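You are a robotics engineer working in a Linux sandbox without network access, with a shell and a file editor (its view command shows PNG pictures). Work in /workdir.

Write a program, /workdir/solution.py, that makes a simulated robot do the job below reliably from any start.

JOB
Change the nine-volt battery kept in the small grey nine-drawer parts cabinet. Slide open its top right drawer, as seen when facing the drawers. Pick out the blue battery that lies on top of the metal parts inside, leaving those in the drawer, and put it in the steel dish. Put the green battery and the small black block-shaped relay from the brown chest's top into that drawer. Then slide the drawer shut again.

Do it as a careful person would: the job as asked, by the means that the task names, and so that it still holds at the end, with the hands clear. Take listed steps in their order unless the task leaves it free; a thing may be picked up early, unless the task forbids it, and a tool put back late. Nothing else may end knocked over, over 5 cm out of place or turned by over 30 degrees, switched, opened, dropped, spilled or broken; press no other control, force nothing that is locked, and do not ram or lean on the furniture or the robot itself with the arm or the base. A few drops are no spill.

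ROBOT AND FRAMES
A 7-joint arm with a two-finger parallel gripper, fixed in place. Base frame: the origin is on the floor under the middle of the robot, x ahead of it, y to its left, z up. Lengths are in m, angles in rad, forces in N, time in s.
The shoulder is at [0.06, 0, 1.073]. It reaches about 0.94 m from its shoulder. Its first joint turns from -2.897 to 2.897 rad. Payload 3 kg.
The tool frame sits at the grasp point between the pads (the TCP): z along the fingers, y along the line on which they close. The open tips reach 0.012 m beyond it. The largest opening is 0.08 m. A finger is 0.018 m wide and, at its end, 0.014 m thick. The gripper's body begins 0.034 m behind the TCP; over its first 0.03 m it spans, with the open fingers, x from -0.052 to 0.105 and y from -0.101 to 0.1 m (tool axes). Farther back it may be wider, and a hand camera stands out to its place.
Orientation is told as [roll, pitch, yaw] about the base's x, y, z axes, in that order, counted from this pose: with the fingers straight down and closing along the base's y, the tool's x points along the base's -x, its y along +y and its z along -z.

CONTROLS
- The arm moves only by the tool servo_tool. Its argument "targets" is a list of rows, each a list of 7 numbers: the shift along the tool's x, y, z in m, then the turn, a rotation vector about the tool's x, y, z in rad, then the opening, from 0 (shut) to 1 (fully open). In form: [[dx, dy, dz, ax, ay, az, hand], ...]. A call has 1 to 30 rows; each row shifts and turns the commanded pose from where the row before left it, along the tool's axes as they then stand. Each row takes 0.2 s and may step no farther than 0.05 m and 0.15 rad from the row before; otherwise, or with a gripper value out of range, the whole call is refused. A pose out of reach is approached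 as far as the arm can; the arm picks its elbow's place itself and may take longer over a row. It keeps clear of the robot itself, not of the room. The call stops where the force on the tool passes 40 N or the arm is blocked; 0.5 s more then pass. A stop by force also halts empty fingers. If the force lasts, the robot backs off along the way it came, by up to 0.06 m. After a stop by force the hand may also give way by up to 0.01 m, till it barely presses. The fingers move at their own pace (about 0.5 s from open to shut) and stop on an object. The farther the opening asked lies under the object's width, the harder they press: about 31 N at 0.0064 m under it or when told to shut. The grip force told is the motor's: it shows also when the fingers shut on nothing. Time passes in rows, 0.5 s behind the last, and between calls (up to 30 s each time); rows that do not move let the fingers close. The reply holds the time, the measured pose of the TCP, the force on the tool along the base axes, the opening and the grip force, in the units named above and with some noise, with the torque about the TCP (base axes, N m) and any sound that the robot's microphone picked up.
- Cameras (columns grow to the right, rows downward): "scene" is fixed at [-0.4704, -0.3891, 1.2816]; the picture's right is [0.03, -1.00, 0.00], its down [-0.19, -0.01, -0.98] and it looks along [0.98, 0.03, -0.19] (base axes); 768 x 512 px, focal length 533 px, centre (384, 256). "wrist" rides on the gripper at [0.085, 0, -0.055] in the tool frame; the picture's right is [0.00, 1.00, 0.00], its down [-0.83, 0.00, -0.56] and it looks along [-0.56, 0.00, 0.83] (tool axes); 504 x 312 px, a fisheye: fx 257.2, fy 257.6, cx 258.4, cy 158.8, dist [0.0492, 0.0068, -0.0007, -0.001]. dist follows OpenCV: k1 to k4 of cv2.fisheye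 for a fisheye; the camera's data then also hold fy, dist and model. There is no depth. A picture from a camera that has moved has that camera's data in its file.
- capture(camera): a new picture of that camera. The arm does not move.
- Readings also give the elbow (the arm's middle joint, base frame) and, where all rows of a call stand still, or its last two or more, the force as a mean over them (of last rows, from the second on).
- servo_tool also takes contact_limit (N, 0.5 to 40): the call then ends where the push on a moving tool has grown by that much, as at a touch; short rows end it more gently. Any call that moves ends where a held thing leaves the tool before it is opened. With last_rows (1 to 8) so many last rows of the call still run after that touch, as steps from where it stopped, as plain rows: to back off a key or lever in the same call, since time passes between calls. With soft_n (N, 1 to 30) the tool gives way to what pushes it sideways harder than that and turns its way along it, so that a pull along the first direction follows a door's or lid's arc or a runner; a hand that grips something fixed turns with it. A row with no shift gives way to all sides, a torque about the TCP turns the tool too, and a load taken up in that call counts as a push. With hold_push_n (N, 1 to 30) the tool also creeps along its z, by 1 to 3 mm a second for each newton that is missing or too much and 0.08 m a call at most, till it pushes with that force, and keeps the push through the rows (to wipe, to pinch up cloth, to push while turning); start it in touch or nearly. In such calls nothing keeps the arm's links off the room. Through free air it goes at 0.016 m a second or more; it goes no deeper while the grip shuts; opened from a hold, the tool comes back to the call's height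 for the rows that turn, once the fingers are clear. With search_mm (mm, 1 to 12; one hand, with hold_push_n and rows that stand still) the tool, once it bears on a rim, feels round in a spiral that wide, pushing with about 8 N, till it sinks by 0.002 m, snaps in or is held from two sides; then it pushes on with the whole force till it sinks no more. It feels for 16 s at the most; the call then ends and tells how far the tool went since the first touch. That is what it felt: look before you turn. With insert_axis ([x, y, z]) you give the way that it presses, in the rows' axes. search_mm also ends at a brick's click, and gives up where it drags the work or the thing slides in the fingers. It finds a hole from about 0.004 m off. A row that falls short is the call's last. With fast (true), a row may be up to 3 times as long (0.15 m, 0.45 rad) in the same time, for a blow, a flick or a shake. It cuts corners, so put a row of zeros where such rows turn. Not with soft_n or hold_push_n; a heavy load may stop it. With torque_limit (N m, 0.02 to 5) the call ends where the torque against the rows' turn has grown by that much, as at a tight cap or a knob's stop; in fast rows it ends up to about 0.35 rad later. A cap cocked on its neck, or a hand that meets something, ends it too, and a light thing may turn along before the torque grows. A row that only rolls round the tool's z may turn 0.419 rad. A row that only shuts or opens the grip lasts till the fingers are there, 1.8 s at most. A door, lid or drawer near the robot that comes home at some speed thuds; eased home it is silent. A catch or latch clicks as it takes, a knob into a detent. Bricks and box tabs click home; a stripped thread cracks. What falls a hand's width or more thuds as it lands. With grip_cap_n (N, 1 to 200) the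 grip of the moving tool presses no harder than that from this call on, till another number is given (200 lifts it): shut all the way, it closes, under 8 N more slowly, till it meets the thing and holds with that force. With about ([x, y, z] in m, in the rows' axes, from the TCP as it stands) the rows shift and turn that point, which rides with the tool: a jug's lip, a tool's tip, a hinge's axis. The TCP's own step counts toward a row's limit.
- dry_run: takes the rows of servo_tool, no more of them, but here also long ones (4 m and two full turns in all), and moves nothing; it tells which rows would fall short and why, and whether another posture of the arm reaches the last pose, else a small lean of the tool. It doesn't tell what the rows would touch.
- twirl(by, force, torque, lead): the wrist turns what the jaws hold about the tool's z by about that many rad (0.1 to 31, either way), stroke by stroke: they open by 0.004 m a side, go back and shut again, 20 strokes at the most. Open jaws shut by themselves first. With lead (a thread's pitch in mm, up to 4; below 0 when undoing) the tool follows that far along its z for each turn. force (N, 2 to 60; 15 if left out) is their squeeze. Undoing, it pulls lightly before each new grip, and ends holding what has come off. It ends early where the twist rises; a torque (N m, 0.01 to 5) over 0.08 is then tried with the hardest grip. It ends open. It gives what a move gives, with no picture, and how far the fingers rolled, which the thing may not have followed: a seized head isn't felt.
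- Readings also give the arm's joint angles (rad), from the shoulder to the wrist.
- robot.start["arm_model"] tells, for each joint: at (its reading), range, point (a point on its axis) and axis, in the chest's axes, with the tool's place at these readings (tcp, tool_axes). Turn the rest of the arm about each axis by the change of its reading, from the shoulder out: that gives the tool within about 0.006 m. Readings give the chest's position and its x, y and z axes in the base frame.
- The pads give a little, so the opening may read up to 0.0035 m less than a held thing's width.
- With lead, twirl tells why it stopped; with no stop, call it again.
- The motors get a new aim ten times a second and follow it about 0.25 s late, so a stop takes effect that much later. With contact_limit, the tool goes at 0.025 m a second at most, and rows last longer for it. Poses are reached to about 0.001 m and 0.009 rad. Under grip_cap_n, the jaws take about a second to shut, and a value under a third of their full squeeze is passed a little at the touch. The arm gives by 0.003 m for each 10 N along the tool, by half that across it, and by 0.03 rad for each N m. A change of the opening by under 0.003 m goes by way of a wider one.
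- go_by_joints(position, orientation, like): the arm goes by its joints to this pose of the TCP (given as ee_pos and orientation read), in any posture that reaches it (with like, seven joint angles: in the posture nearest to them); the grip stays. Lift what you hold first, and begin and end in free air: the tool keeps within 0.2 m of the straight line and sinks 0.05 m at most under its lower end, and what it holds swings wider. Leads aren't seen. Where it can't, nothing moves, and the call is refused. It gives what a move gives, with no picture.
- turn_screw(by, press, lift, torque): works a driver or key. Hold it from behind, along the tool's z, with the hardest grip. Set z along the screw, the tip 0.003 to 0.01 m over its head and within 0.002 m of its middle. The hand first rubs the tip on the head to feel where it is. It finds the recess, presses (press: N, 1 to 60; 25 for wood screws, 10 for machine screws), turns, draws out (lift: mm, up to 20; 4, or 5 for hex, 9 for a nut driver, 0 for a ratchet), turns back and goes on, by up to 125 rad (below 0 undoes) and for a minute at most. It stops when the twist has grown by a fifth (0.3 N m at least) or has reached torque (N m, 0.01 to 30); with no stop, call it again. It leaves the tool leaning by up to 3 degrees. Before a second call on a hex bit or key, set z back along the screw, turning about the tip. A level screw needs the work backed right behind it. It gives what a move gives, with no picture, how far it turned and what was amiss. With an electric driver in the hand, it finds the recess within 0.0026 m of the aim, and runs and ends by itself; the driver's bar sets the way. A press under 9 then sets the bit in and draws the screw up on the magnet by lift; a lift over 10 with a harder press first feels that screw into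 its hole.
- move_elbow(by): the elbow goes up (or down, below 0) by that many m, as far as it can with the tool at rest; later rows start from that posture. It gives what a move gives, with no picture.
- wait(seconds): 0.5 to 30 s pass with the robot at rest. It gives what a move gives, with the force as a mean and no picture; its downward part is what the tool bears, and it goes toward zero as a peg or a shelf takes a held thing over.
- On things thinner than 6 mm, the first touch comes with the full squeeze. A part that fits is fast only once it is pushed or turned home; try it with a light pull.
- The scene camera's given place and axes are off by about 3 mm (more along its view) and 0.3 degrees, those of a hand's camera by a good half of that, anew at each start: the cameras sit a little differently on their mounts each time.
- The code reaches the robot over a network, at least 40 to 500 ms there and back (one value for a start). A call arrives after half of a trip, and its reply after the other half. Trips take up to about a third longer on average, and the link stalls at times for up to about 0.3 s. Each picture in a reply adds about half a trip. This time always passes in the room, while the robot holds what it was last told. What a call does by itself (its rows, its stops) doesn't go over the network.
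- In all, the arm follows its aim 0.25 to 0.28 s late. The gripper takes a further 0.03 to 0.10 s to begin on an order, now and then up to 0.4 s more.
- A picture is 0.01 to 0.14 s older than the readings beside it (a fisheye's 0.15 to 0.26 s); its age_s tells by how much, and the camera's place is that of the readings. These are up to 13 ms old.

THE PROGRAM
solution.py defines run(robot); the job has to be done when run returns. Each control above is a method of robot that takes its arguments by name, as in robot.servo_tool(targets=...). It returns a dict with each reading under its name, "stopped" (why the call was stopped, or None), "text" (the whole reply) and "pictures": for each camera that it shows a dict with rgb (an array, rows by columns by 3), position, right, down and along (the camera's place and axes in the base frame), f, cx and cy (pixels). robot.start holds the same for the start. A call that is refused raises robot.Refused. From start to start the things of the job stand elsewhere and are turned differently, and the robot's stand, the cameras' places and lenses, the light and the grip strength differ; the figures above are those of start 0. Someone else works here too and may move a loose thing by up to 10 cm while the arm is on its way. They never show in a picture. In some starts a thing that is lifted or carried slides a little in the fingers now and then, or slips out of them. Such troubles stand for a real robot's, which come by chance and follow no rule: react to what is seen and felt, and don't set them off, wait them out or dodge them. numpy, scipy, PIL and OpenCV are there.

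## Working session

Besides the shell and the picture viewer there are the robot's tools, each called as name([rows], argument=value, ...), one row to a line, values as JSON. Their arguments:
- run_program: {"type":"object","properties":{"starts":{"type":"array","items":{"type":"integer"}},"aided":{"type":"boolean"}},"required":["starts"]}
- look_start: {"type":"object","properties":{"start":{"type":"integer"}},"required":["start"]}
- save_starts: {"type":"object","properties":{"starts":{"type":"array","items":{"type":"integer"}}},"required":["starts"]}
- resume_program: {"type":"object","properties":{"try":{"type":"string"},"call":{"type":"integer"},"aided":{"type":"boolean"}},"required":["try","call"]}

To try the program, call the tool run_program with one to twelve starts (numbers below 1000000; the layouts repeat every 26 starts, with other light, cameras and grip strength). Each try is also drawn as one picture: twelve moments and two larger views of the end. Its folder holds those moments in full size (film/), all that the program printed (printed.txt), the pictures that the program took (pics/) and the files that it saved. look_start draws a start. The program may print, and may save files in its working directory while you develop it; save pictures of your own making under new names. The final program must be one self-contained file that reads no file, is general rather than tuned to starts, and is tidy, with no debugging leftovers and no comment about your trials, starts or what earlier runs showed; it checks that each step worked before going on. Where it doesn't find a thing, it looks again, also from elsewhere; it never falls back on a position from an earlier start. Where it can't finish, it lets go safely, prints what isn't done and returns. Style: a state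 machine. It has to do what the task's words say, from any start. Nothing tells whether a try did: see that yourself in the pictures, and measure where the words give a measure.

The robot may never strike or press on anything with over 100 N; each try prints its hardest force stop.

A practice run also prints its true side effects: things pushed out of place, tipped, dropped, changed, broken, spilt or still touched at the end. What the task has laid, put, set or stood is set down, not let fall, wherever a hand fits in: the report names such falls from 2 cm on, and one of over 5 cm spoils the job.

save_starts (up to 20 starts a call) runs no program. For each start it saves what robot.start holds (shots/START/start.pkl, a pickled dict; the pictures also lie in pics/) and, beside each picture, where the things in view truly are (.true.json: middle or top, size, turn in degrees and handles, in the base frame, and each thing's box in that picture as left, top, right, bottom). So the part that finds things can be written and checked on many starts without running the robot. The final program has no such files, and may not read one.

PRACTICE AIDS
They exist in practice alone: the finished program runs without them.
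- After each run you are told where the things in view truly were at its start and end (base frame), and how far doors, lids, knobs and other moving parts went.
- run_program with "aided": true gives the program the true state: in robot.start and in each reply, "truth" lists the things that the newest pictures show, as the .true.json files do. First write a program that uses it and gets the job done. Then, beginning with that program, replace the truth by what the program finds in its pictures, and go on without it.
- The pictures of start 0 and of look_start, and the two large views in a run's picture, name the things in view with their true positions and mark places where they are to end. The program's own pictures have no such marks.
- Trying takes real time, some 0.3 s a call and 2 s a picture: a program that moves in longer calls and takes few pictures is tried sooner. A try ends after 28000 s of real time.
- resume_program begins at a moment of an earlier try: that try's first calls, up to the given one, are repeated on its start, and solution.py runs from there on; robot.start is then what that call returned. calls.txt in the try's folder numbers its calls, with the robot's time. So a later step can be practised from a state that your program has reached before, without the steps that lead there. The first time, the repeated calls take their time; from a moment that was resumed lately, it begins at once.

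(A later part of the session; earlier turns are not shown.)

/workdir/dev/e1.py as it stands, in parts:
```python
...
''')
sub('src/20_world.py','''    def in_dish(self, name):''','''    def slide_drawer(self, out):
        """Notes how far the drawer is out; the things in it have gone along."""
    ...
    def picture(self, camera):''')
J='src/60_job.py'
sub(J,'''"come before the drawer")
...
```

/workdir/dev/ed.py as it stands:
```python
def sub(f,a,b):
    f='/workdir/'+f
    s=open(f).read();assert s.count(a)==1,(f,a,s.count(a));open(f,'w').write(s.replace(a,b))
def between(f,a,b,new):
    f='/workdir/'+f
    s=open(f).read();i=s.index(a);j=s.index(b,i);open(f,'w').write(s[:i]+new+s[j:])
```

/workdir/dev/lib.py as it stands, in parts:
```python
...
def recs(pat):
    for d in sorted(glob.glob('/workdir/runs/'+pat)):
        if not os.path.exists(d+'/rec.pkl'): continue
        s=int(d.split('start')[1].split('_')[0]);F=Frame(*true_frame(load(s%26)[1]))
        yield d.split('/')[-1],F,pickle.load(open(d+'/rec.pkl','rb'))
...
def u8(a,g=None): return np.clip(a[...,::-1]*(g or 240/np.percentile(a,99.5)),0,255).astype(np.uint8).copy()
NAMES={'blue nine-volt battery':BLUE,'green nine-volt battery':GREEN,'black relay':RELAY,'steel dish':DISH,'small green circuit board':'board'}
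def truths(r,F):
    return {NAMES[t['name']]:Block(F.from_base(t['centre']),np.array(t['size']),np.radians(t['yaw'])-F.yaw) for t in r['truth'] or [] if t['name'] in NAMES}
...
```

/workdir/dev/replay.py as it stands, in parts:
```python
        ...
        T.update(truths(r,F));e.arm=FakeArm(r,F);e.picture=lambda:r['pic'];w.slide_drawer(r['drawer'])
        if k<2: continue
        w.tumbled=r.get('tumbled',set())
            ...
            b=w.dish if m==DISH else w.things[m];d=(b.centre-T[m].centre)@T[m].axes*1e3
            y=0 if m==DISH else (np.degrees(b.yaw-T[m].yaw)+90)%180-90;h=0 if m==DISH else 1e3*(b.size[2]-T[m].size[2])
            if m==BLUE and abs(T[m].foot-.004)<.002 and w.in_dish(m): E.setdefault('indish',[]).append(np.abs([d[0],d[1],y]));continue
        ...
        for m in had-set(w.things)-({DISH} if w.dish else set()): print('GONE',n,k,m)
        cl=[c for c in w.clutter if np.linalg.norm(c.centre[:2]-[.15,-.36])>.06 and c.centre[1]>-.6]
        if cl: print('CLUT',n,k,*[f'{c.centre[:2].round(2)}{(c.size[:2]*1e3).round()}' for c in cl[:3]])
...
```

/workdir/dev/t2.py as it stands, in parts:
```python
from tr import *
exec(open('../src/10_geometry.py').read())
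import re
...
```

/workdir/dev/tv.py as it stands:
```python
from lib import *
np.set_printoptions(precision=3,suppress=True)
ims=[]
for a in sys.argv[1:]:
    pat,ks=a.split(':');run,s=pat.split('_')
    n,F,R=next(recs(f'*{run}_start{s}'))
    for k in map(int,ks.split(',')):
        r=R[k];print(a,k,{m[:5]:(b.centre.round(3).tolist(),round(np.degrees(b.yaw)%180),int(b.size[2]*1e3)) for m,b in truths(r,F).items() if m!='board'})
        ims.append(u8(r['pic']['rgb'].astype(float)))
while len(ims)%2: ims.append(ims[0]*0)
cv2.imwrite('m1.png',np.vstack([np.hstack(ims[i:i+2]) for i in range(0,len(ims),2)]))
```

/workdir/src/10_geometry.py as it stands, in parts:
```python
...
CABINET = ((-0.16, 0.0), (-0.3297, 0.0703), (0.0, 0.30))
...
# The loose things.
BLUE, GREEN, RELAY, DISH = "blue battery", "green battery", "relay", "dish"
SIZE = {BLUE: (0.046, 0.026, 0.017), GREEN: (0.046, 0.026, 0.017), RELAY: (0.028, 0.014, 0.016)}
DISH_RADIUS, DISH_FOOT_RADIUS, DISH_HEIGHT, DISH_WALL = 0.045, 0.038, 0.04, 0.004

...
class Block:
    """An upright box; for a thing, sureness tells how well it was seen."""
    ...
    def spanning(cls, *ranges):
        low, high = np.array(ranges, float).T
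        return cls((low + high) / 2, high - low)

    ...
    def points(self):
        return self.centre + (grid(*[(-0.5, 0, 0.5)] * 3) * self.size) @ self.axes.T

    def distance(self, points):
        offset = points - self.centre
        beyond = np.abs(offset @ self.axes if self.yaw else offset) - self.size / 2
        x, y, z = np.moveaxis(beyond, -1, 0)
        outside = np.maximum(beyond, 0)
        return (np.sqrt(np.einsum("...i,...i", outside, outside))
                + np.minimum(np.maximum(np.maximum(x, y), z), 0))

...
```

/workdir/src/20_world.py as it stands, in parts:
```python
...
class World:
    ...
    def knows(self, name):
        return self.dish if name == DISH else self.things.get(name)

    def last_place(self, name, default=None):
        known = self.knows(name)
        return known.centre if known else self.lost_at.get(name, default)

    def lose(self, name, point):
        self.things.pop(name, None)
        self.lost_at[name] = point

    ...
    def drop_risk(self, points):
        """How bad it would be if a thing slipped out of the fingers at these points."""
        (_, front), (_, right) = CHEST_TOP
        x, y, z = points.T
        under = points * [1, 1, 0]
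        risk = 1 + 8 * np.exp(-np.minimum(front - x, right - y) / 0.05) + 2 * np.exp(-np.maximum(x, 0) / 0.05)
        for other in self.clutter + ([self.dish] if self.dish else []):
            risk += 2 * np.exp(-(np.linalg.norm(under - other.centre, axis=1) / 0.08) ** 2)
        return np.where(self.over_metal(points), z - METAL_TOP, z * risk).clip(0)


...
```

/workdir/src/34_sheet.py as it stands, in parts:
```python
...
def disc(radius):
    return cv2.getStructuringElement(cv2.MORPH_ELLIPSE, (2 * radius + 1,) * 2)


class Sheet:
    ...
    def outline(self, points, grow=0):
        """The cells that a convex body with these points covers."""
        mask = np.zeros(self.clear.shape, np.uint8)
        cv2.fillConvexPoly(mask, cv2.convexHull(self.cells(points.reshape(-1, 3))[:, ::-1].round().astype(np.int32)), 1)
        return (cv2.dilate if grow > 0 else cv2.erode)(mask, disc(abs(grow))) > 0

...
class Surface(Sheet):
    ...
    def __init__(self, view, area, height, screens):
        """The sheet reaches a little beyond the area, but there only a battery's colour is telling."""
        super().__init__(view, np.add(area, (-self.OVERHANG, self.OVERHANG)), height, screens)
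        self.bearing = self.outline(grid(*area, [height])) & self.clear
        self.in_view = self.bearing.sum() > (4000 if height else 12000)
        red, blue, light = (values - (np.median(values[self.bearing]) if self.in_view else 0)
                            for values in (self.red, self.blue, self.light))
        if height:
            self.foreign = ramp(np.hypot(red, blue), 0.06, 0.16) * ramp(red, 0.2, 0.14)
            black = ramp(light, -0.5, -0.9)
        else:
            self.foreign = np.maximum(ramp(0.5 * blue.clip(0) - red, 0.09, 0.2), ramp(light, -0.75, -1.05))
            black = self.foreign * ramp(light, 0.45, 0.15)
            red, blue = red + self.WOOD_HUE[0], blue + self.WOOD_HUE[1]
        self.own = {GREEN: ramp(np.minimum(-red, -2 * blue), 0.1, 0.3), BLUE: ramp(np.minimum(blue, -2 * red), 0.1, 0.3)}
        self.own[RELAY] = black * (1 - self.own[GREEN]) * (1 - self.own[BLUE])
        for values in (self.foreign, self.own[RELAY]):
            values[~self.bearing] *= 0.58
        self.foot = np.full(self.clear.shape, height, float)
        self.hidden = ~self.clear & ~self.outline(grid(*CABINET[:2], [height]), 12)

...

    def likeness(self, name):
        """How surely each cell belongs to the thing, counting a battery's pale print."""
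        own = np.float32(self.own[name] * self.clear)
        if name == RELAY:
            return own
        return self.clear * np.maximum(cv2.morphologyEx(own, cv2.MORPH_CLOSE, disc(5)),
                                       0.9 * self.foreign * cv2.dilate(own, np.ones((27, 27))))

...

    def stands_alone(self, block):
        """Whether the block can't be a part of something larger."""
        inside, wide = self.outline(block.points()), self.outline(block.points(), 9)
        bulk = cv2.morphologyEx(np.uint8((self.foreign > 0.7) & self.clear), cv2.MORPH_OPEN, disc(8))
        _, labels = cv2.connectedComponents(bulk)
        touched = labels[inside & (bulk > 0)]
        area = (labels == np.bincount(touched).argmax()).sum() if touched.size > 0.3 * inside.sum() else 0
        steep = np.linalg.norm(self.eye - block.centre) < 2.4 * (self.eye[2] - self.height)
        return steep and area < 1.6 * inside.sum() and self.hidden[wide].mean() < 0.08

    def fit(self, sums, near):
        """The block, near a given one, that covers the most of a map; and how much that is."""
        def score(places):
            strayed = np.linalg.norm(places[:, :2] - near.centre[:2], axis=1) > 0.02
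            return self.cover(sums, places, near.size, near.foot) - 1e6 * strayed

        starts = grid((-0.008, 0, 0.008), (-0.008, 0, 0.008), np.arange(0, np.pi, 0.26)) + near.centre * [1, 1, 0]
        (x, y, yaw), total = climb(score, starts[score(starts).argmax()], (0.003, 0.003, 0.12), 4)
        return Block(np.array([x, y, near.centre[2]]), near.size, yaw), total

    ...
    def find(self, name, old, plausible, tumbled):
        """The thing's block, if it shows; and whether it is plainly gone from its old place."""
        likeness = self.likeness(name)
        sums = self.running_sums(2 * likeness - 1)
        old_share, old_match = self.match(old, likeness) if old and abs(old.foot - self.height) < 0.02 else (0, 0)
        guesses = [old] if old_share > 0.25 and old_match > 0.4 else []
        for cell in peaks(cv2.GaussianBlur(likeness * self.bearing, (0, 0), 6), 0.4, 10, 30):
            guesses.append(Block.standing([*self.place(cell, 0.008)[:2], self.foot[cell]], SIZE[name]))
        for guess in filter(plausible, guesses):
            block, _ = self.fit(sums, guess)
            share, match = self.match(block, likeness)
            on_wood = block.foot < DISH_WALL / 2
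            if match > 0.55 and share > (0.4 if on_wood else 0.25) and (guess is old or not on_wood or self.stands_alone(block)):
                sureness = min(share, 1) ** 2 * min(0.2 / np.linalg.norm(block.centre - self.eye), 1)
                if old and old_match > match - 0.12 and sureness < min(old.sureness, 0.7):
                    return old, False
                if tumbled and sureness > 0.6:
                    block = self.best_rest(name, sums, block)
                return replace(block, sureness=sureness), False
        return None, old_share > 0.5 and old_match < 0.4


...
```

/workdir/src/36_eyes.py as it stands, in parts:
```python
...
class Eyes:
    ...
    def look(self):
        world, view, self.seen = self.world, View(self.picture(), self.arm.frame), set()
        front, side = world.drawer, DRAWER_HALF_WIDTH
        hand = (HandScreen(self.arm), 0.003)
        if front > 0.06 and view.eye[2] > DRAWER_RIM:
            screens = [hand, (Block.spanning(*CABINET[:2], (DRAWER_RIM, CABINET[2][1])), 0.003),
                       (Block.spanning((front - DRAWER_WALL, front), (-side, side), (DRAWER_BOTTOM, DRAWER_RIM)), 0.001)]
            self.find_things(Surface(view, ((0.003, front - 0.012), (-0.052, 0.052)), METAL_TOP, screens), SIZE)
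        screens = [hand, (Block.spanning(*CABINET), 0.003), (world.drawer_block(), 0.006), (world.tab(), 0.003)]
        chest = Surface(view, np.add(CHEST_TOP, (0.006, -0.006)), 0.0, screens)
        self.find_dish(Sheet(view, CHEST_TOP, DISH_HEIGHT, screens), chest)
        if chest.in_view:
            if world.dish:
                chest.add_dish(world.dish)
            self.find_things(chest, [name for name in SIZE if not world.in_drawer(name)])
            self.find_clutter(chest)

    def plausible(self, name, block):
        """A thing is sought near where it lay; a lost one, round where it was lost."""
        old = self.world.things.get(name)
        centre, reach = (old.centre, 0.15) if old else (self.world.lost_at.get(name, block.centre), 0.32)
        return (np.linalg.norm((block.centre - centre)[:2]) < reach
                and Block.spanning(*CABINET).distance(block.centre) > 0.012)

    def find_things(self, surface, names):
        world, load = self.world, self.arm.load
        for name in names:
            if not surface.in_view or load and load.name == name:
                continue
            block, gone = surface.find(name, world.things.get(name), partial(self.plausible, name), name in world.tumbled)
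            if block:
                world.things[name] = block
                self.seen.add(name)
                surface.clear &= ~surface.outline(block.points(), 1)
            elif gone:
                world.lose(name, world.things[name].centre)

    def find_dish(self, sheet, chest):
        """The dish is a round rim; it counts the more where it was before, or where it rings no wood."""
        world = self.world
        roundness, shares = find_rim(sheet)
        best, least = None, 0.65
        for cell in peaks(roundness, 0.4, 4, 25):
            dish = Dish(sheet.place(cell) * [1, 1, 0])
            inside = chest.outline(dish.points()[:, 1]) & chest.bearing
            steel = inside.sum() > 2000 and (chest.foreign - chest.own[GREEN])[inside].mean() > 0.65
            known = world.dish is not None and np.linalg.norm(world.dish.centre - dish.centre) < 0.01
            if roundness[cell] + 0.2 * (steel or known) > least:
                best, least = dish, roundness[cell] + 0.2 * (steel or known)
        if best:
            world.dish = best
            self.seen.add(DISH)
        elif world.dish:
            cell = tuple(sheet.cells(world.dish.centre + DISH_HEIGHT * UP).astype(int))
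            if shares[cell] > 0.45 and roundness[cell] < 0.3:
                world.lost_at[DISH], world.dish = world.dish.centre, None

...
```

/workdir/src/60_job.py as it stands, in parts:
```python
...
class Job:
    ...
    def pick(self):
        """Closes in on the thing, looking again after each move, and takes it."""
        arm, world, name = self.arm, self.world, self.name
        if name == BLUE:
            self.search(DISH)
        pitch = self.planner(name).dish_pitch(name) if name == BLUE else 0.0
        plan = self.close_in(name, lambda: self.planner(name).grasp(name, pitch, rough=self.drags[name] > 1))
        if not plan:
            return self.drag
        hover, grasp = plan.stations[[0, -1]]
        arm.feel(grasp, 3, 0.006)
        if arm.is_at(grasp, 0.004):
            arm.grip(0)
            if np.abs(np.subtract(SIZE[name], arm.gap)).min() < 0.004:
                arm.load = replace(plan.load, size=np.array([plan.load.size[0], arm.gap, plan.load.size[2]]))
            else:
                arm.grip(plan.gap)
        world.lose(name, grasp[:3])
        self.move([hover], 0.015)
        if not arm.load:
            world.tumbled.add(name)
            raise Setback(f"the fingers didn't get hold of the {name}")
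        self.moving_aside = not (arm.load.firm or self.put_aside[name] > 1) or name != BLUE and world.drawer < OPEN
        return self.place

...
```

View /workdir/dev/m1.png

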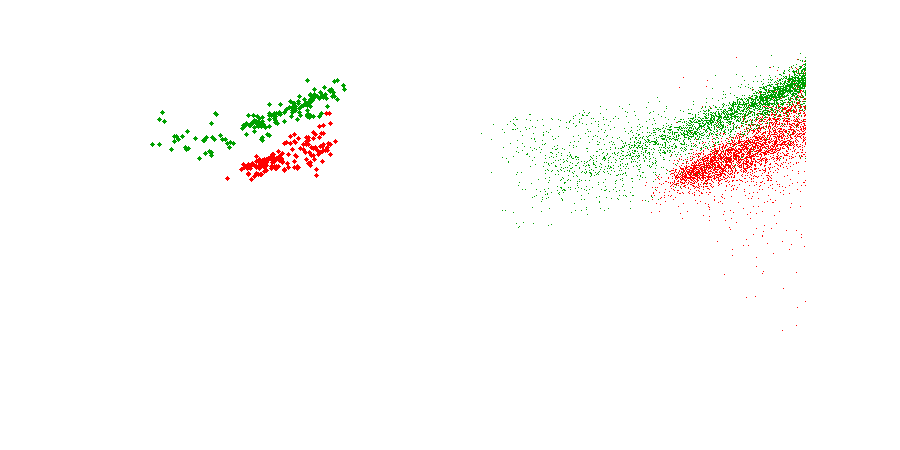

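```bash
cd /workdir; cat > /tmp/p.py <<'E'
import sys;sys.path.insert(0,'/workdir/dev')
from ed import *
g='src/10_geometry.py'
between(g,'BLUE, GREEN, RELAY, DISH =','DISH_RADIUS, DISH_FOOT','''BLUE, GREEN, RELAY, DISH, BOARD = "blue battery", "green battery", "relay", "dish", "circuit board"
SIZE = {BLUE: (0.046, 0.026, 0.017), BOARD: (0.1, 0.05, 0.005), GREEN: (0.046, 0.026, 0.017), RELAY: (0.028, 0.014, 0.016)}
''')
w='src/20_world.py'
sub(w,'for name in SIZE if not','for name in (BLUE, GREEN, RELAY) if not')
sub(w,'for other in self.clutter + ([self.dish] if self.dish else []):','for other in filter(None, [*self.clutter, self.things.get(BOARD), self.dish]):')
s='src/34_sheet.py'
sub(s,'''        self.own[RELAY] = black *''','''        self.own[BOARD] = self.own[GREEN]
        self.own[RELAY] = black *''')
between(s,'    def stands_alone(','    def fit(','''    def is_part(self, block):
        """Whether the block lies on something larger."""
        inside = self.outline(block.points())
        bulk = cv2.morphologyEx(np.uint8((self.foreign > 0.7) & self.clear), cv2.MORPH_OPEN, disc(8))
        _, labels = cv2.connectedComponents(bulk)
        touched = labels[inside & (bulk > 0)]
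        return touched.size > 0.3 * inside.sum() and (labels == np.bincount(touched).argmax()).sum() > 1.7 * inside.sum()

    def shows_whole(self, block):
        """Whether the block and a margin round it are seen, steeply enough to tell what it is."""
        steep = np.linalg.norm(self.eye - block.centre) < 2.4 * (self.eye[2] - self.height)
        return steep and self.hidden[self.outline(block.points(), 9)].mean() < 0.08

''')
between(s,'            if match > 0.55 and share','                sureness = min','''            if on_wood and (share < 0.4 or not (guess is old or self.shows_whole(block))):
                continue
            if match > (0.75 if name == BOARD else 0.55) and share > 0.25:
                if on_wood and self.is_part(block):
                    gone = gone or guess is old
                    continue
''')
sub(s,'        guesses = [old] if','        gone = old_share > 0.5 and old_match < 0.4\n        guesses = [old] if')
sub(s,'return None, old_share > 0.5 and old_match < 0.4','return None, gone')
e='src/36_eyes.py'
sub(e,'METAL_TOP, screens), SIZE)','METAL_TOP, screens),\n                             (BLUE, GREEN, RELAY))')
between(e,'    def plausible(','    def find_dish(','''    def plausible(self, name, block):
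        """A thing is sought near where it lay; a lost blue one, among other blue things, round where it was lost."""
        reach = 0.15 if self.world.knows(name) else 0.32 if name == BLUE else np.inf
        return (np.linalg.norm((block.centre - self.world.last_place(name, block.centre))[:2]) < reach
                and Block.spanning(*CABINET).distance(block.centre) > 0.012)

    def find_things(self, surface, names):
        """Each thing that is known is blanked out before the next is sought."""
        world, load = self.world, self.arm.load
        for name in names:
            if not surface.in_view or load and load.name == name:
                continue
            old = world.knows(name)
            block, gone = surface.find(name, old, partial(self.plausible, name), name in world.tumbled)
            if block:
                if name == BOARD and not old:
                    self.forget_near(block.centre, 0.06)
                world.things[name] = block
                self.seen.add(name)
            elif gone:
                world.lose(name, old.centre)
            if world.knows(name) and surface.bears(world.things[name]):
                surface.clear &= ~surface.outline(world.things[name].points(), 3 if name == BOARD else 1)

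    def forget_near(self, point, radius):
        """What seemed to lie where a large thing is found was a part of it."""
        for name, thing in list(self.world.things.items()):
            if np.linalg.norm(thing.centre - point) < radius:
                self.world.lose(name, thing.centre)

''')
sub(e,'''        if best:
''','''        if best:
            if not world.dish:
                self.forget_near(best.centre, DISH_RADIUS + 0.01)
''')
sub(s,'if old and abs(old.foot - self.height) < 0.02 else','if old and self.bears(old) else')
sub(s,'''    def likeness(''','''    def bears(self, block):
        return abs(block.foot - self.height) < 0.02

    def likeness(''')
j='src/60_job.py'
sub(j,'if np.abs(np.subtract(SIZE[name], arm.gap)).min() < 0.004:','if np.abs(np.subtract(SIZE[name] if name in world.tumbled else plan.load.width, arm.gap)).min() < 0.004:')
sub('dev/lib.py',"'small green circuit board':'board'","'small green circuit board':BOARD")
sub('dev/tv.py',"m!='board'","m!=BOARD")
sub('dev/replay.py',"if np.linalg.norm(c.centre[:2]-[.15,-.36])>.06 and c","if c")
sub('dev/replay.py',"        if k<2: continue","        if k<2 or k>6 and n in('10_41','10_42') or k>9 and n=='10_38': continue")
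sub('dev/replay.py',"        cl=[","        if k==4 and n>'08' and (ms:=[m for m in(DISH,BOARD,GREEN,RELAY) if not w.knows(m)]): print('MISS',n,ms)\n        cl=[")
E
python /tmp/p.py; cd dev; python - <<'E'
from lib import *
n,F,R=next(recs('010_start42'));print(truths(R[4],F)[BOARD])
E
python replay.py '0[01][5680]*' | grep -v CLUT; cut -c1-300 /tmp/mc.txt | grep -E "DRAG|Setb|Error|Trace"; grep -c Done /tmp/mc.txt
```

```text
Block(centre=array([ 0.151, -0.359,  0.006]), size=array([0.1  , 0.05 , 0.013]), yaw=np.float64(1.3089969389957472), sureness=0.7)
OFF 05_2 3 circu [ 1. -1.] y0 h-8 d0.31 e43 z-0.000
OFF 05_2 5 green [-10.   1.] y0 h0 d0.10 e43 z-0.000
OFF 05_2 6 circu [-1. -3.] y0 h-8 d0.23 e18 z-0.000
OFF 05_2 7 circu [-1. -2.] y0 h-8 d0.23 e18 z-0.000
OFF 05_2 8 circu [-1. -2.] y0 h-8 d0.53 e46 z-0.000
OFF 05_2 9 circu [-1. -2.] y0 h-8 d0.52 e46 z-0.000
OFF 05_2 10 circu [ 1. -1.] y0 h-8 d0.25 e32 z-0.000
OFF 05_2 11 circu [ 2. -1.] y0 h-8 d0.25 e32 z-0.000
OFF 05_2 15 circu [ 2. -1.] y0 h-8 d0.22 e34 z-0.000
OFF 05_2 16 circu [ 2. -1.] y0 h-8 d0.53 e46 z-0.000
OFF 05_2 17 circu [ 2. -1.] y0 h-8 d0.53 e46 z-0.000
OFF 05_2 18 circu [ 2. -1.] y0 h-8 d0.31 e43 z-0.000
OFF 05_7 3 circu [ 2. -2.] y0 h-8 d0.30 e43 z-0.000
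OFF 05_7 4 circu [ 2. -2.] y0 h-8 d0.53 e46 z-0.000
OFF 05_7 8 circu [-0.  2.] y0 h-8 d0.22 e33 z-0.000
OFF 05_7 9 circu [-0.  2.] y0 h-8 d0.52 e47 z-0.000
OFF 05_7 10 circu [-0.  2.] y0 h-8 d0.52 e46 z-0.000
OFF 05_7 12 circu [-0.  2.] y0 h-8 d0.53 e45 z-0.000
OFF 05_7 13 circu [-0.  2.] y0 h-8 d0.53 e45 z-0.000
OFF 05_7 14 circu [-0.  2.] y0 h-8 d0.31 e43 z-0.000
OFF 05_8 3 circu [ 1. -1.] y0 h-8 d0.31 e43 z-0.000
OFF 05_8 4 circu [ 1. -1.] y0 h-8 d0.29 e19 z-0.000
OFF 05_8 5 circu [ 1. -1.] y0 h-8 d0.28 e20 z-0.000
OFF 05_8 6 circu [ 1. -1.] y0 h-8 d0.28 e19 z-0.000
OFF 05_8 7 circu [ 1. -1.] y0 h-8 d0.53 e47 z-0.000
OFF 05_8 8 circu [ 1. -1.] y0 h-8 d0.53 e46 z-0.000
OFF 05_8 10 circu [ 1. -1.] y0 h-8 d0.16 e57 z-0.000
OFF 05_8 12 circu [ 1. -1.] y0 h-8 d0.55 e49 z-0.000
OFF 05_8 14 circu [ 1. -1.] y0 h-8 d0.28 e27 z-0.000
OFF 06_0 3 circu [ 0. -1.] y0 h-8 d0.31 e43 z-0.000
OFF 06_0 4 circu [ 0. -1.] y0 h-8 d0.53 e46 z-0.000
OFF 06_0 5 circu [ 0. -1.] y0 h-8 d0.52 e46 z-0.000
OFF 06_0 6 circu [ 0. -1.] y0 h-8 d0.16 e60 z-0.000
OFF 06_0 7 circu [ 0. -1.] y0 h-8 d0.15 e60 z-0.000
OFF 06_0 14 circu [ 0. -1.] y0 h-8 d0.30 e44 z-0.000
OFF 06_11 3 circu [ 0. -2.] y0 h-8 d0.31 e44 z-0.000
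OFF 06_11 7 circu [ 0. -2.] y0 h-8 d0.53 e47 z-0.000
OFF 06_11 8 circu [ 0. -2.] y0 h-8 d0.52 e47 z-0.000
OFF 06_11 9 circu [ 0. -2.] y0 h-8 d0.23 e36 z-0.000
OFF 06_11 10 circu [ 0. -2.] y0 h-8 d0.23 e36 z-0.000
OFF 06_11 18 circu [ 1. -2.] y0 h-8 d0.31 e44 z-0.000
OFF 06_13 3 circu [ 1. -2.] y0 h-8 d0.31 e43 z-0.000
OFF 06_13 4 circu [ 1. -2.] y0 h-8 d0.52 e46 z-0.000
OFF 06_13 5 circu [ 1. -2.] y0 h-8 d0.53 e46 z-0.000
OFF 06_13 8 circu [ 1. -2.] y0 h-8 d0.24 e30 z-0.000
OFF 06_13 9 circu [ 1. -2.] y0 h-8 d0.52 e47 z-0.000
OFF 06_13 10 circu [ 1. -2.] y0 h-8 d0.52 e46 z-0.000
OFF 06_13 14 circu [ 1. -2.] y0 h-8 d0.30 e43 z-0.000
OFF 06_17 3 circu [ 2. -2.] y0 h-8 d0.31 e43 z-0.000
GONE 06_17 5 relay
OFF 06_17 7 circu [ 1. -2.] y0 h-8 d0.22 e36 z-0.000
OFF 06_17 8 circu [ 1. -2.] y0 h-8 d0.22 e36 z-0.000
OFF 06_17 10 circu [ 1. -2.] y0 h-8 d0.53 e47 z-0.000
OFF 06_17 11 circu [ 1. -2.] y0 h-8 d0.53 e46 z-0.000
OFF 06_17 12 circu [ 1. -2.] y0 h-8 d0.33 e24 z-0.000
OFF 06_17 13 circu [ 1. -2.] y0 h-8 d0.33 e24 z-0.000
OFF 06_17 15 circu [ 1. -2.] y0 h-8 d0.53 e47 z-0.000
OFF 06_17 15 green [10.  3.] y34 h0 d0.39 e78 z-0.000
OFF 06_17 17 circu [ 1. -2.] y0 h-8 d0.53 e46 z-0.000
OFF 06_17 21 circu [ 1. -2.] y0 h-8 d0.22 e35 z-0.000
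OFF 06_17 24 circu [ 1. -2.] y0 h-8 d0.31 e43 z-0.000
OFF 06_22 3 circu [ 1. -1.] y0 h-8 d0.31 e43 z-0.000
OFF 06_22 4 circu [ 1. -1.] y0 h-8 d0.53 e46 z-0.000
OFF 06_22 5 circu [ 1. -1.] y0 h-8 d0.53 e46 z-0.000
OFF 06_22 6 circu [ 1. -1.] y0 h-8 d0.22 e37 z-0.000
OFF 06_22 7 circu [ 1. -1.] y0 h-8 d0.22 e36 z-0.000
OFF 06_22 9 circu [ 1. -1.] y0 h-8 d0.52 e47 z-0.000
OFF 06_22 10 circu [ 1. -1.] y0 h-8 d0.52 e47 z-0.000
OFF 06_22 14 circu [ 1. -2.] y0 h-8 d0.31 e43 z-0.000
OFF 06_3 3 circu [ 2. -2.] y0 h-8 d0.31 e43 z-0.000
OFF 06_3 4 circu [ 2. -2.] y0 h-8 d0.53 e46 z-0.000
OFF 06_3 5 circu [ 2. -2.] y0 h-8 d0.53 e46 z-0.000
OFF 06_3 9 circu [ 2. -2.] y0 h-8 d0.52 e47 z-0.000
OFF 06_3 10 circu [ 2. -2.] y0 h-8 d0.52 e47 z-0.000
OFF 06_3 13 circu [ 2. -2.] y0 h-8 d0.52 e44 z-0.000
OFF 06_3 14 circu [ 2. -2.] y0 h-8 d0.52 e44 z-0.000
OFF 06_3 15 circu [ 2. -2.] y0 h-8 d0.31 e43 z-0.000
OFF 06_5 2 circu [229. 192.] y-67 h-8 d0.40 e23 z-0.000
OFF 06_5 3 circu [247. 200.] y87 h-8 d0.31 e43 z-0.000
OFF 06_5 4 circu [239. 199.] y-82 h-8 d0.27 e19 z-0.000
GONE 06_5 11 circuit board
OFF 06_5 18 circu [ 1. -1.] y0 h-8 d0.31 e43 z-0.000
OFF 06_8 3 circu [ 0. -2.] y0 h-8 d0.31 e43 z-0.000
OFF 06_8 4 circu [ 0. -2.] y0 h-8 d0.29 e19 z-0.000
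OFF 06_8 5 circu [ 0. -2.] y0 h-8 d0.29 e19 z-0.000
OFF 06_8 7 circu [ 0. -2.] y0 h-8 d0.22 e35 z-0.000
OFF 06_8 8 circu [ 1. -2.] y0 h-8 d0.21 e35 z-0.000
OFF 08_1 3 circu [ 2. -2.] y0 h-8 d0.30 e44 z-0.000
OFF 08_1 4 relay [ 5. -8.] y84 h0 d0.49 e25 z0.000
OFF 08_1 4 circu [ 0. -2.] y0 h-8 d0.26 e52 z-0.000
OFF 08_1 5 circu [ 0. -2.] y0 h-8 d0.53 e46 z-0.000
OFF 08_1 7 circu [ 0. -2.] y0 h-8 d0.29 e31 z-0.000
OFF 08_1 8 circu [ 0. -2.] y0 h-8 d0.29 e31 z-0.000
OFF 08_1 10 circu [ 0. -2.] y0 h-8 d0.53 e46 z-0.000
OFF 08_1 11 circu [ 0. -2.] y0 h-8 d0.53 e46 z-0.000
OFF 08_1 12 circu [ 0. -2.] y0 h-8 d0.53 e46 z-0.000
OFF 08_1 14 relay [-13.  -0.] y0 h0 d0.19 e45 z0.006
OFF 08_1 14 dish [-7.  6.] y0 h0 d0.23 e33 z-0.000
OFF 08_1 15 relay [-7. -0.] y4 h0 d0.14 e47 z0.006
OFF 08_1 16 circu [ 0. -2.] y0 h-8 d0.52 e44 z-0.000
OFF 08_1 17 circu [ 0. -2.] y0 h-8 d0.52 e44 z-0.000
OFF 08_1 17 relay [1. 6.] y74 h0 d0.14 e46 z0.264
OFF 08_1 18 circu [ 0. -2.] y0 h-8 d0.53 e46 z-0.000
OFF 08_1 18 relay [0. 0.] y71 h0 d0.14 e57 z0.264
OFF 08_1 19 circu [ 0. -2.] y0 h-8 d0.30 e44 z-0.000
OFF 08_17 3 circu [ 2. -2.] y0 h-8 d0.30 e45 z-0.000
OFF 08_17 4 circu [ 1. -3.] y0 h-8 d0.27 e51 z-0.000
OFF 08_17 8 circu [ 1. -3.] y0 h-8 d0.53 e47 z-0.000
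OFF 08_17 9 circu [ 1. -3.] y0 h-8 d0.53 e46 z-0.000
OFF 08_17 10 circu [ 1. -3.] y0 h-8 d0.43 e62 z-0.000
OFF 08_17 12 circu [ 1. -3.] y0 h-8 d0.33 e24 z-0.000
OFF 08_17 13 circu [ 1. -3.] y0 h-8 d0.33 e25 z-0.000
OFF 08_17 14 circu [ 1. -3.] y0 h-8 d0.27 e27 z-0.000
OFF 08_17 15 circu [ 1. -3.] y0 h-8 d0.52 e47 z-0.000
OFF 08_17 16 circu [ 1. -3.] y0 h-8 d0.52 e47 z-0.000
OFF 08_17 17 circu [ 1. -3.] y0 h-8 d0.53 e47 z-0.000
OFF 08_17 19 circu [ 1. -3.] y0 h-8 d0.53 e46 z-0.000
OFF 08_17 20 circu [ 1. -3.] y0 h-8 d0.53 e46 z-0.000
OFF 08_17 21 circu [ 1. -3.] y0 h-8 d0.53 e47 z-0.000
OFF 08_4 3 circu [ 2. -2.] y0 h-8 d0.30 e44 z-0.000
OFF 08_4 4 circu [ 1. -2.] y0 h-8 d0.26 e52 z-0.000
OFF 08_4 5 circu [ 1. -2.] y0 h-8 d0.53 e46 z-0.000
OFF 08_4 6 circu [ 1. -2.] y0 h-8 d0.52 e46 z-0.000
OFF 08_4 7 circu [ 2. -2.] y0 h-8 d0.25 e32 z-0.000
OFF 08_4 8 circu [ 2. -2.] y0 h-8 d0.25 e32 z-0.000
OFF 08_4 9 circu [ 2. -2.] y0 h-8 d0.22 e33 z-0.000
OFF 08_4 10 circu [ 2. -2.] y0 h-8 d0.52 e46 z-0.000
OFF 08_4 11 circu [ 2. -2.] y0 h-8 d0.53 e46 z-0.000
OFF 08_4 12 circu [ 2. -2.] y0 h-8 d0.53 e46 z-0.000
OFF 08_4 15 relay [2. 8.] y-83 h0 d0.14 e37 z0.258
OFF 08_4 16 circu [ 2. -2.] y0 h-8 d0.53 e46 z-0.000
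OFF 08_4 17 circu [ 2. -2.] y0 h-8 d0.30 e44 z-0.000
OFF 08_6 3 circu [ 1. -2.] y0 h-8 d0.30 e44 z-0.000
OFF 08_6 4 circu [ 0. -2.] y0 h-8 d0.27 e51 z-0.000
OFF 08_6 9 circu [ 0. -2.] y0 h-8 d0.26 e20 z-0.000
OFF 08_6 10 circu [ 0. -2.] y0 h-8 d0.27 e19 z-0.000
OFF 08_6 10 relay [-6.  4.] y-10 h0 d0.26 e19 z0.000
OFF 08_6 11 relay [-6.  4.] y-10 h0 d0.28 e18 z0.000
OFF 08_6 11 circu [ 0. -2.] y0 h-8 d0.28 e18 z-0.000
OFF 08_6 12 circu [ 0. -2.] y0 h-8 d0.29 e18 z-0.000
OFF 08_6 14 circu [ 0. -2.] y0 h-8 d0.25 e29 z-0.000
OFF 08_6 16 circu [ 0. -2.] y0 h-8 d0.53 e46 z-0.000
OFF 08_6 17 circu [ 0. -2.] y0 h-8 d0.52 e46 z-0.000
OFF 08_6 21 circu [ 0. -2.] y0 h-8 d0.52 e47 z-0.000
OFF 08_6 22 circu [ 0. -2.] y0 h-8 d0.52 e47 z-0.000
OFF 08_6 23 circu [ 0. -2.] y0 h-8 d0.53 e47 z-0.000
OFF 08_6 25 circu [ 0. -2.] y0 h-8 d0.52 e44 z-0.000
OFF 08_6 26 circu [ 0. -2.] y0 h-8 d0.52 e44 z-0.000
OFF 08_6 27 circu [ 0. -2.] y0 h-8 d0.53 e46 z-0.000
OFF 08_6 28 circu [ 0. -2.] y0 h-8 d0.41 e30 z-0.000
FALSE 08_8 2 circuit board
OFF 08_8 3 circu [ 3. -2.] y0 h-8 d0.29 e45 z-0.000
OFF 08_8 4 circu [ 0. -2.] y0 h-8 d0.27 e51 z-0.000
OFF 08_8 5 circu [ 0. -2.] y0 h-8 d0.36 e13 z-0.000
OFF 08_8 6 circu [ 1. -1.] y-1 h-8 d0.22 e24 z-0.000
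OFF 08_8 7 circu [ 2. -2.] y-1 h-8 d0.23 e23 z-0.000
OFF 08_8 8 circu [ 1. -2.] y-1 h-8 d0.23 e23 z-0.000
OFF 08_8 8 green [-7. -0.] y0 h0 d0.16 e33 z-0.000
OFF 08_8 11 circu [ 1. -2.] y-1 h-8 d0.30 e20 z-0.000
OFF 08_8 12 circu [ 1. -2.] y-1 h-8 d0.32 e19 z-0.000
OFF 08_8 13 circu [ 1. -2.] y-1 h-8 d0.32 e19 z-0.000
OFF 08_8 14 circu [ 1. -2.] y-1 h-8 d0.53 e47 z-0.000
OFF 08_8 15 circu [ 1. -2.] y-1 h-8 d0.53 e47 z-0.000
OFF 08_8 16 circu [ 1. -2.] y-1 h-8 d0.36 e35 z-0.000
OFF 08_8 18 circu [ 1. -2.] y-1 h-8 d0.53 e46 z-0.000
OFF 08_8 19 circu [ 1. -2.] y-1 h-8 d0.36 e35 z-0.000
OFF 08_8 21 circu [ 1. -2.] y-1 h-8 d0.52 e47 z-0.000
OFF 08_8 22 circu [ 1. -2.] y0 h-8 d0.22 e33 z-0.000
OFF 08_8 23 circu [ 1. -2.] y0 h-8 d0.52 e47 z-0.000
OFF 08_8 24 circu [ 1. -2.] y0 h-8 d0.52 e47 z-0.000
OFF 08_8 25 circu [ 1. -2.] y0 h-8 d0.52 e47 z-0.000
OFF 08_8 27 circu [ 1. -2.] y0 h-8 d0.52 e48 z-0.000
OFF 08_8 28 circu [ 1. -2.] y0 h-8 d0.52 e48 z-0.000
OFF 08_8 29 circu [ 1. -2.] y0 h-8 d0.53 e47 z-0.000
OFF 08_8 30 circu [ 1. -2.] y0 h-8 d0.22 e76 z-0.000
OFF 08_9 3 circu [-0. -1.] y0 h-8 d0.29 e45 z-0.000
OFF 08_9 4 circu [-1. -1.] y0 h-8 d0.26 e51 z-0.000
OFF 08_9 5 circu [-1. -1.] y0 h-8 d0.53 e47 z-0.000
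OFF 08_9 6 circu [-1. -1.] y0 h-8 d0.52 e46 z-0.000
OFF 08_9 8 circu [-1. -1.] y0 h-8 d0.15 e60 z-0.000
OFF 08_9 10 circu [-1. -1.] y0 h-8 d0.52 e47 z-0.000
OFF 08_9 11 circu [-1. -1.] y0 h-8 d0.52 e47 z-0.000
OFF 08_9 12 circu [-1. -1.] y0 h-8 d0.53 e46 z-0.000
OFF 08_9 14 circu [-1. -1.] y0 h-8 d0.53 e45 z-0.000
OFF 08_9 15 circu [-1. -1.] y0 h-8 d0.53 e45 z-0.000
OFF 08_9 16 circu [-1. -1.] y0 h-8 d0.53 e46 z-0.000
OFF 08_9 17 circu [ 0. -0.] y0 h-8 d0.22 e76 z-0.000
OFF 10_36 3 circu [-0. -1.] y0 h-8 d0.29 e44 z-0.000
OFF 10_36 4 circu [-1. -3.] y0 h-8 d0.26 e52 z-0.000
OFF 10_36 5 circu [-1. -3.] y0 h-8 d0.53 e46 z-0.000
OFF 10_36 7 circu [-1. -3.] y0 h-8 d0.54 e47 z-0.000
OFF 10_36 8 circu [-1. -3.] y0 h-8 d0.53 e46 z-0.000
OFF 10_36 10 circu [-1. -3.] y0 h-8 d0.31 e51 z-0.000
OFF 10_36 10 dish [-7. -0.] y0 h0 d0.29 e51 z-0.000
OFF 10_36 11 circu [-1. -3.] y0 h-8 d0.22 e33 z-0.000
GONE 10_36 11 dish
OFF 10_36 12 circu [-1. -3.] y0 h-8 d0.28 e50 z-0.000
OFF 10_36 13 circu [-1. -3.] y0 h-8 d0.17 e43 z-0.000
OFF 10_36 14 circu [-1. -3.] y0 h-8 d0.18 e43 z-0.000
OFF 10_36 15 circu [-1. -3.] y0 h-8 d0.33 e21 z-0.000
OFF 10_36 16 circu [-1. -3.] y0 h-8 d0.33 e21 z-0.000
OFF 10_36 17 circu [-1. -3.] y0 h-8 d0.33 e21 z-0.000
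OFF 10_36 18 circu [-1. -3.] y0 h-8 d0.52 e47 z-0.000
OFF 10_36 19 circu [-1. -3.] y0 h-8 d0.52 e47 z-0.000
OFF 10_36 20 circu [-1. -3.] y0 h-8 d0.53 e46 z-0.000
OFF 10_36 24 circu [-1. -3.] y0 h-8 d0.53 e45 z-0.000
OFF 10_36 25 circu [-1. -3.] y0 h-8 d0.53 e45 z-0.000
OFF 10_36 26 circu [-1. -3.] y0 h-8 d0.53 e46 z-0.000
OFF 10_36 27 circu [-1. -3.] y0 h-8 d0.29 e50 z-0.000
OFF 10_38 2 relay [ -55. -307.] y82 h0 d0.34 e37 z0.000
OFF 10_38 2 green [ 157. -221.] y32 h0 d0.25 e54 z-0.000
OFF 10_38 3 circu [ 1. -1.] y0 h-8 d0.30 e44 z-0.000
OFF 10_38 3 relay [ -52. -302.] y40 h0 d0.36 e35 z0.000
OFF 10_38 4 relay [ 1. -1.] y-27 h0 d0.46 e27 z0.000
OFF 10_38 4 circu [ 0. -1.] y0 h-8 d0.27 e52 z-0.000
OFF 10_38 5 circu [ 0. -1.] y0 h-8 d0.16 e61 z-0.000
OFF 10_38 6 circu [ 1. -1.] y0 h-8 d0.23 e76 z-0.000
OFF 10_38 9 circu [ 2. -1.] y0 h-8 d0.15 e55 z-0.000
OFF 10_40 3 circu [ 1. -1.] y0 h-8 d0.30 e44 z-0.000
OFF 10_40 4 circu [ 0. -1.] y0 h-8 d0.27 e52 z-0.000
OFF 10_40 5 circu [ 0. -1.] y0 h-8 d0.53 e46 z-0.000
OFF 10_40 6 circu [ 0. -1.] y0 h-8 d0.53 e46 z-0.000
OFF 10_40 7 circu [ 2. -1.] y0 h-8 d0.26 e31 z-0.000
OFF 10_40 8 circu [ 1. -1.] y0 h-8 d0.26 e31 z-0.000
OFF 10_40 10 circu [ 1. -1.] y0 h-8 d0.52 e47 z-0.000
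OFF 10_40 11 circu [ 1. -1.] y0 h-8 d0.52 e47 z-0.000
OFF 10_40 12 circu [ 1. -1.] y0 h-8 d0.53 e47 z-0.000
OFF 10_40 12 green [-4. -4.] y-20 h0 d0.19 e42 z0.258
OFF 10_40 14 circu [ 1. -1.] y0 h-8 d0.53 e46 z-0.000
OFF 10_40 15 green [-4. -4.] y-20 h0 d0.19 e40 z0.258
OFF 10_40 15 circu [ 1. -1.] y0 h-8 d0.53 e46 z-0.000
OFF 10_40 16 green [-4. -4.] y-20 h0 d0.19 e42 z0.258
OFF 10_40 16 circu [ 1. -1.] y0 h-8 d0.53 e46 z-0.000
OFF 10_40 17 circu [ 1. -1.] y0 h-8 d0.30 e44 z-0.000
OFF 10_41 2 green [-46. -50.] y-59 h0 d0.34 e37 z-0.000
OFF 10_41 3 circu [ 1. -1.] y0 h-8 d0.30 e44 z-0.000
OFF 10_41 4 circu [-0. -1.] y0 h-8 d0.27 e52 z-0.000
OFF 10_41 5 circu [-0. -1.] y0 h-8 d0.53 e46 z-0.000
OFF 10_41 6 circu [-0. -1.] y0 h-8 d0.52 e45 z-0.000
OFF 10_42 2 green [ 104. -391.] y15 h0 d0.27 e51 z-0.000
OFF 10_42 3 circu [ 1. -2.] y0 h-8 d0.29 e45 z-0.000
OFF 10_42 4 circu [-0. -2.] y0 h-8 d0.27 e52 z-0.000
OFF 10_44 3 circu [ 0. -2.] y0 h-8 d0.29 e44 z-0.000
OFF 10_44 4 circu [-0. -2.] y0 h-8 d0.26 e51 z-0.000
OFF 10_44 5 circu [-0. -2.] y0 h-8 d0.53 e46 z-0.000
OFF 10_44 6 circu [-0. -2.] y0 h-8 d0.52 e46 z-0.000
OFF 10_44 9 circu [-0. -2.] y0 h-8 d0.29 e24 z-0.000
OFF 10_44 10 circu [-0. -2.] y0 h-8 d0.52 e46 z-0.000
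OFF 10_44 11 circu [-0. -2.] y0 h-8 d0.52 e46 z-0.000
OFF 10_44 12 circu [-0. -2.] y0 h-8 d0.53 e46 z-0.000
OFF 10_44 16 circu [-0. -2.] y0 h-8 d0.53 e46 z-0.000
OFF 10_44 17 circu [-0. -2.] y0 h-8 d0.29 e49 z-0.000
OFF 10_6 3 circu [ 2. -2.] y0 h-8 d0.30 e44 z-0.000
OFF 10_6 4 circu [ 0. -2.] y0 h-8 d0.27 e51 z-0.000
OFF 10_6 6 circu [ 0. -2.] y0 h-8 d0.31 e23 z-0.000
OFF 10_6 7 circu [ 0. -2.] y0 h-8 d0.26 e28 z-0.000
OFF 10_6 8 circu [ 0. -2.] y0 h-8 d0.26 e28 z-0.000
OFF 10_6 10 circu [ 2. -2.] y0 h-8 d0.19 e40 z-0.000
OFF 10_6 11 circu [ 2. -2.] y0 h-8 d0.19 e41 z-0.000
OFF 10_6 12 circu [ 2. -2.] y0 h-8 d0.53 e46 z-0.000
OFF 10_6 13 circu [ 2. -2.] y0 h-8 d0.52 e46 z-0.000
OFF 10_6 16 circu [ 2. -2.] y0 h-8 d0.31 e23 z-0.000
OFF 10_6 17 circu [ 2. -2.] y0 h-8 d0.52 e47 z-0.000
OFF 10_6 18 circu [ 2. -2.] y0 h-8 d0.52 e47 z-0.000
OFF 10_6 19 circu [ 2. -2.] y0 h-8 d0.53 e47 z-0.000
OFF 10_6 20 circu [ 2. -2.] y0 h-8 d0.19 e42 z-0.000
OFF 10_6 21 circu [ 2. -2.] y0 h-8 d0.53 e45 z-0.000
OFF 10_6 22 circu [ 2. -2.] y0 h-8 d0.53 e46 z-0.000
OFF 10_6 23 circu [ 2. -2.] y0 h-8 d0.53 e47 z-0.000
OFF 10_6 24 circu [ 2. -2.] y0 h-8 d0.42 e30 z-0.000
FALSE 10_8 2 circuit board
OFF 10_8 3 circu [ 2. -2.] y0 h-8 d0.29 e45 z-0.000
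OFF 10_8 4 circu [ 0. -2.] y0 h-8 d0.27 e51 z-0.000
OFF 10_8 5 circu [ 0. -2.] y0 h-8 d0.35 e13 z-0.000
OFF 10_8 6 circu [ 1. -1.] y-1 h-8 d0.22 e24 z-0.000
OFF 10_8 7 circu [ 2. -1.] y0 h-8 d0.25 e20 z-0.000
OFF 10_8 7 relay [-2.  0.] y-23 h0 d0.23 e21 z0.000
OFF 10_8 8 circu [ 2. -1.] y0 h-8 d0.25 e21 z-0.000
OFF 10_8 10 circu [ 2. -1.] y0 h-8 d0.32 e19 z-0.000
OFF 10_8 11 circu [ 2. -1.] y0 h-8 d0.32 e20 z-0.000
OFF 10_8 12 circu [ 2. -1.] y0 h-8 d0.52 e47 z-0.000
OFF 10_8 13 circu [ 2. -1.] y0 h-8 d0.53 e46 z-0.000
OFF 10_8 14 circu [ 2. -1.] y0 h-8 d0.16 e58 z-0.000
OFF 10_8 15 circu [ 2. -1.] y0 h-8 d0.16 e57 z-0.000
OFF 10_8 16 circu [ 1. -2.] y0 h-8 d0.24 e30 z-0.000
OFF 10_8 17 circu [ 1. -2.] y0 h-8 d0.52 e47 z-0.000
OFF 10_8 18 circu [ 1. -2.] y0 h-8 d0.52 e47 z-0.000
OFF 10_8 19 circu [ 1. -2.] y0 h-8 d0.53 e47 z-0.000
OFF 10_8 21 circu [ 1. -2.] y0 h-8 d0.54 e46 z-0.000
OFF 10_8 22 circu [ 1. -2.] y0 h-8 d0.54 e46 z-0.000
OFF 10_8 23 circu [ 1. -2.] y0 h-8 d0.53 e47 z-0.000
OFF 10_8 24 circu [ 1. -1.] y0 h-8 d0.23 e76 z-0.000
411 looks 0.17444724294100944
relay 127 [0.7 0.7 2.3] [2.8 2.2 9.7]
dish 174 [1.3 1.1 0. ] [3.6 2.9 0. ]
green battery 116 [2.1 0.6 1. ] [3.5 1.5 3.8]
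circuit board 256 [0.8 1.7 0.3] [1.8 2.7 0.5]
relay near 51 [0.7 0.6 1.4] [1.8 2.1 3.2]
green battery near 54 [1.9 0.9 0.7] [4.1 2.1 1.7]
blue battery near metal 42 [3.2 0.4 0. ] [4.1 0.8 1. ]
dish near 55 [0.7 0.5 0. ] [1.2 1.2 0. ]
indish 74 [ 7.4  0.6 27.9] [16.5  2.5 89.4]
green battery near metal 29 [1.8 0.4 0. ] [5.1 0.9 4.3]
relay near metal 29 [1.5 0.7 2.6] [ 2.5  2.7 20.7]
green battery metal 38 [0.9 0.4 0.9] [3.9 1.3 5.2]
blue battery metal 12 [0.5 0.4 2.1] [3.1 0.8 2.3]
circuit board near 8 [0.8 1.2 0.3] [2.  1.4 0.5]
blue battery 1 [4.7 0.5 1. ] [4.7 0.5 1. ]
blue battery near 1 [0.  0.2 0.1] [0.  0.2 0.1]
relay metal 1 [2.3 0.  2.6] [2.3 0.  2.6]
34 Setback: the arm has no way to put the blue battery down. Setback: the arm has no way to put the blue battery down. Setback: the arm has no way to put the blue battery down. Done.  t179 cpu13 sl0.08 el1.33 [[0.05, 0.02], [0.18, -0.15], [0.23, 0.03]] tab-40/50 blu(l0 s-0 w26) >(l0 s0 z-12) blu(l10
52 Setback: the hand has no room for the green battery. Setback: the hand has no room for the green battery. Setback: the hand has no room for the green battery. Setback: the hand has no room for the gre t103 cpu14 sl0.43 el1.29 [[0.18, -0.11], [0.03, -0.12], [0.11, -0.34]] tab35/-55 blu(l0 s0 w26) 
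53 Setback: the arm has no way to put the blue battery down. Setback: the arm has no way to put the blue battery down. Setback: the arm has no way to put the blue battery down. Done.  t180 cpu11 sl0.51 el1.21 [[0.05, -0.05], [0.24, -0.31], [0.22, -0.06]] tab-35/55 blu(l0 s-0 w26) >(l0 s0 z-12) blu(l
59 Setback: the arm has no way to put the green battery down. Setback: the arm has no way to put the green battery down. Setback: the arm has no way to put the green battery down. Done.  t193 cpu28 sl0.08 el1.12 [[0.17, -0.0], [0.12, -0.27], [0.02, 0.06]] bla(l45 s37 w14) tab25/-65 blu(l10 s0 w26) >
58
```

```bash
cd /workdir/dev; sed -i 's/h=0 if m==DISH else/h=0 if m in(DISH,BOARD) else/' replay.py; python tv.py 06_5:2 10_36:10,11 10_40:12 | cut -c1-170
```

```text
06_5:2 2 {'blue ': ([-0.065, 0.001, 0.267], 0, 17), 'dish': ([0.17, -0.11, 0.02], 160, 40), 'green': ([0.057, -0.081, 0.008], 75, 17), 'relay': ([0.227, -0.008, 0.008], 1
10_36:10,11 10 {'blue ': ([0.156, -0.191, 0.008], 176, 17), 'dish': ([0.066, -0.233, 0.02], 4, 40), 'green': ([0.183, -0.111, 0.008], 133, 17), 'relay': ([0.211, 0.075, 0
10_36:10,11 11 {'blue ': ([0.156, -0.191, 0.008], 176, 17), 'dish': ([0.066, -0.233, 0.02], 4, 40), 'green': ([0.183, -0.111, 0.008], 133, 17), 'relay': ([0.211, 0.075, 0
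10_40:12 12 {'blue ': ([0.195, -0.18, 0.012], 0, 17), 'dish': ([0.19, -0.18, 0.02], 53, 40), 'green': ([0.034, -0.008, 0.267], 0, 17), 'relay': ([0.187, -0.042, 0.008], 1
```

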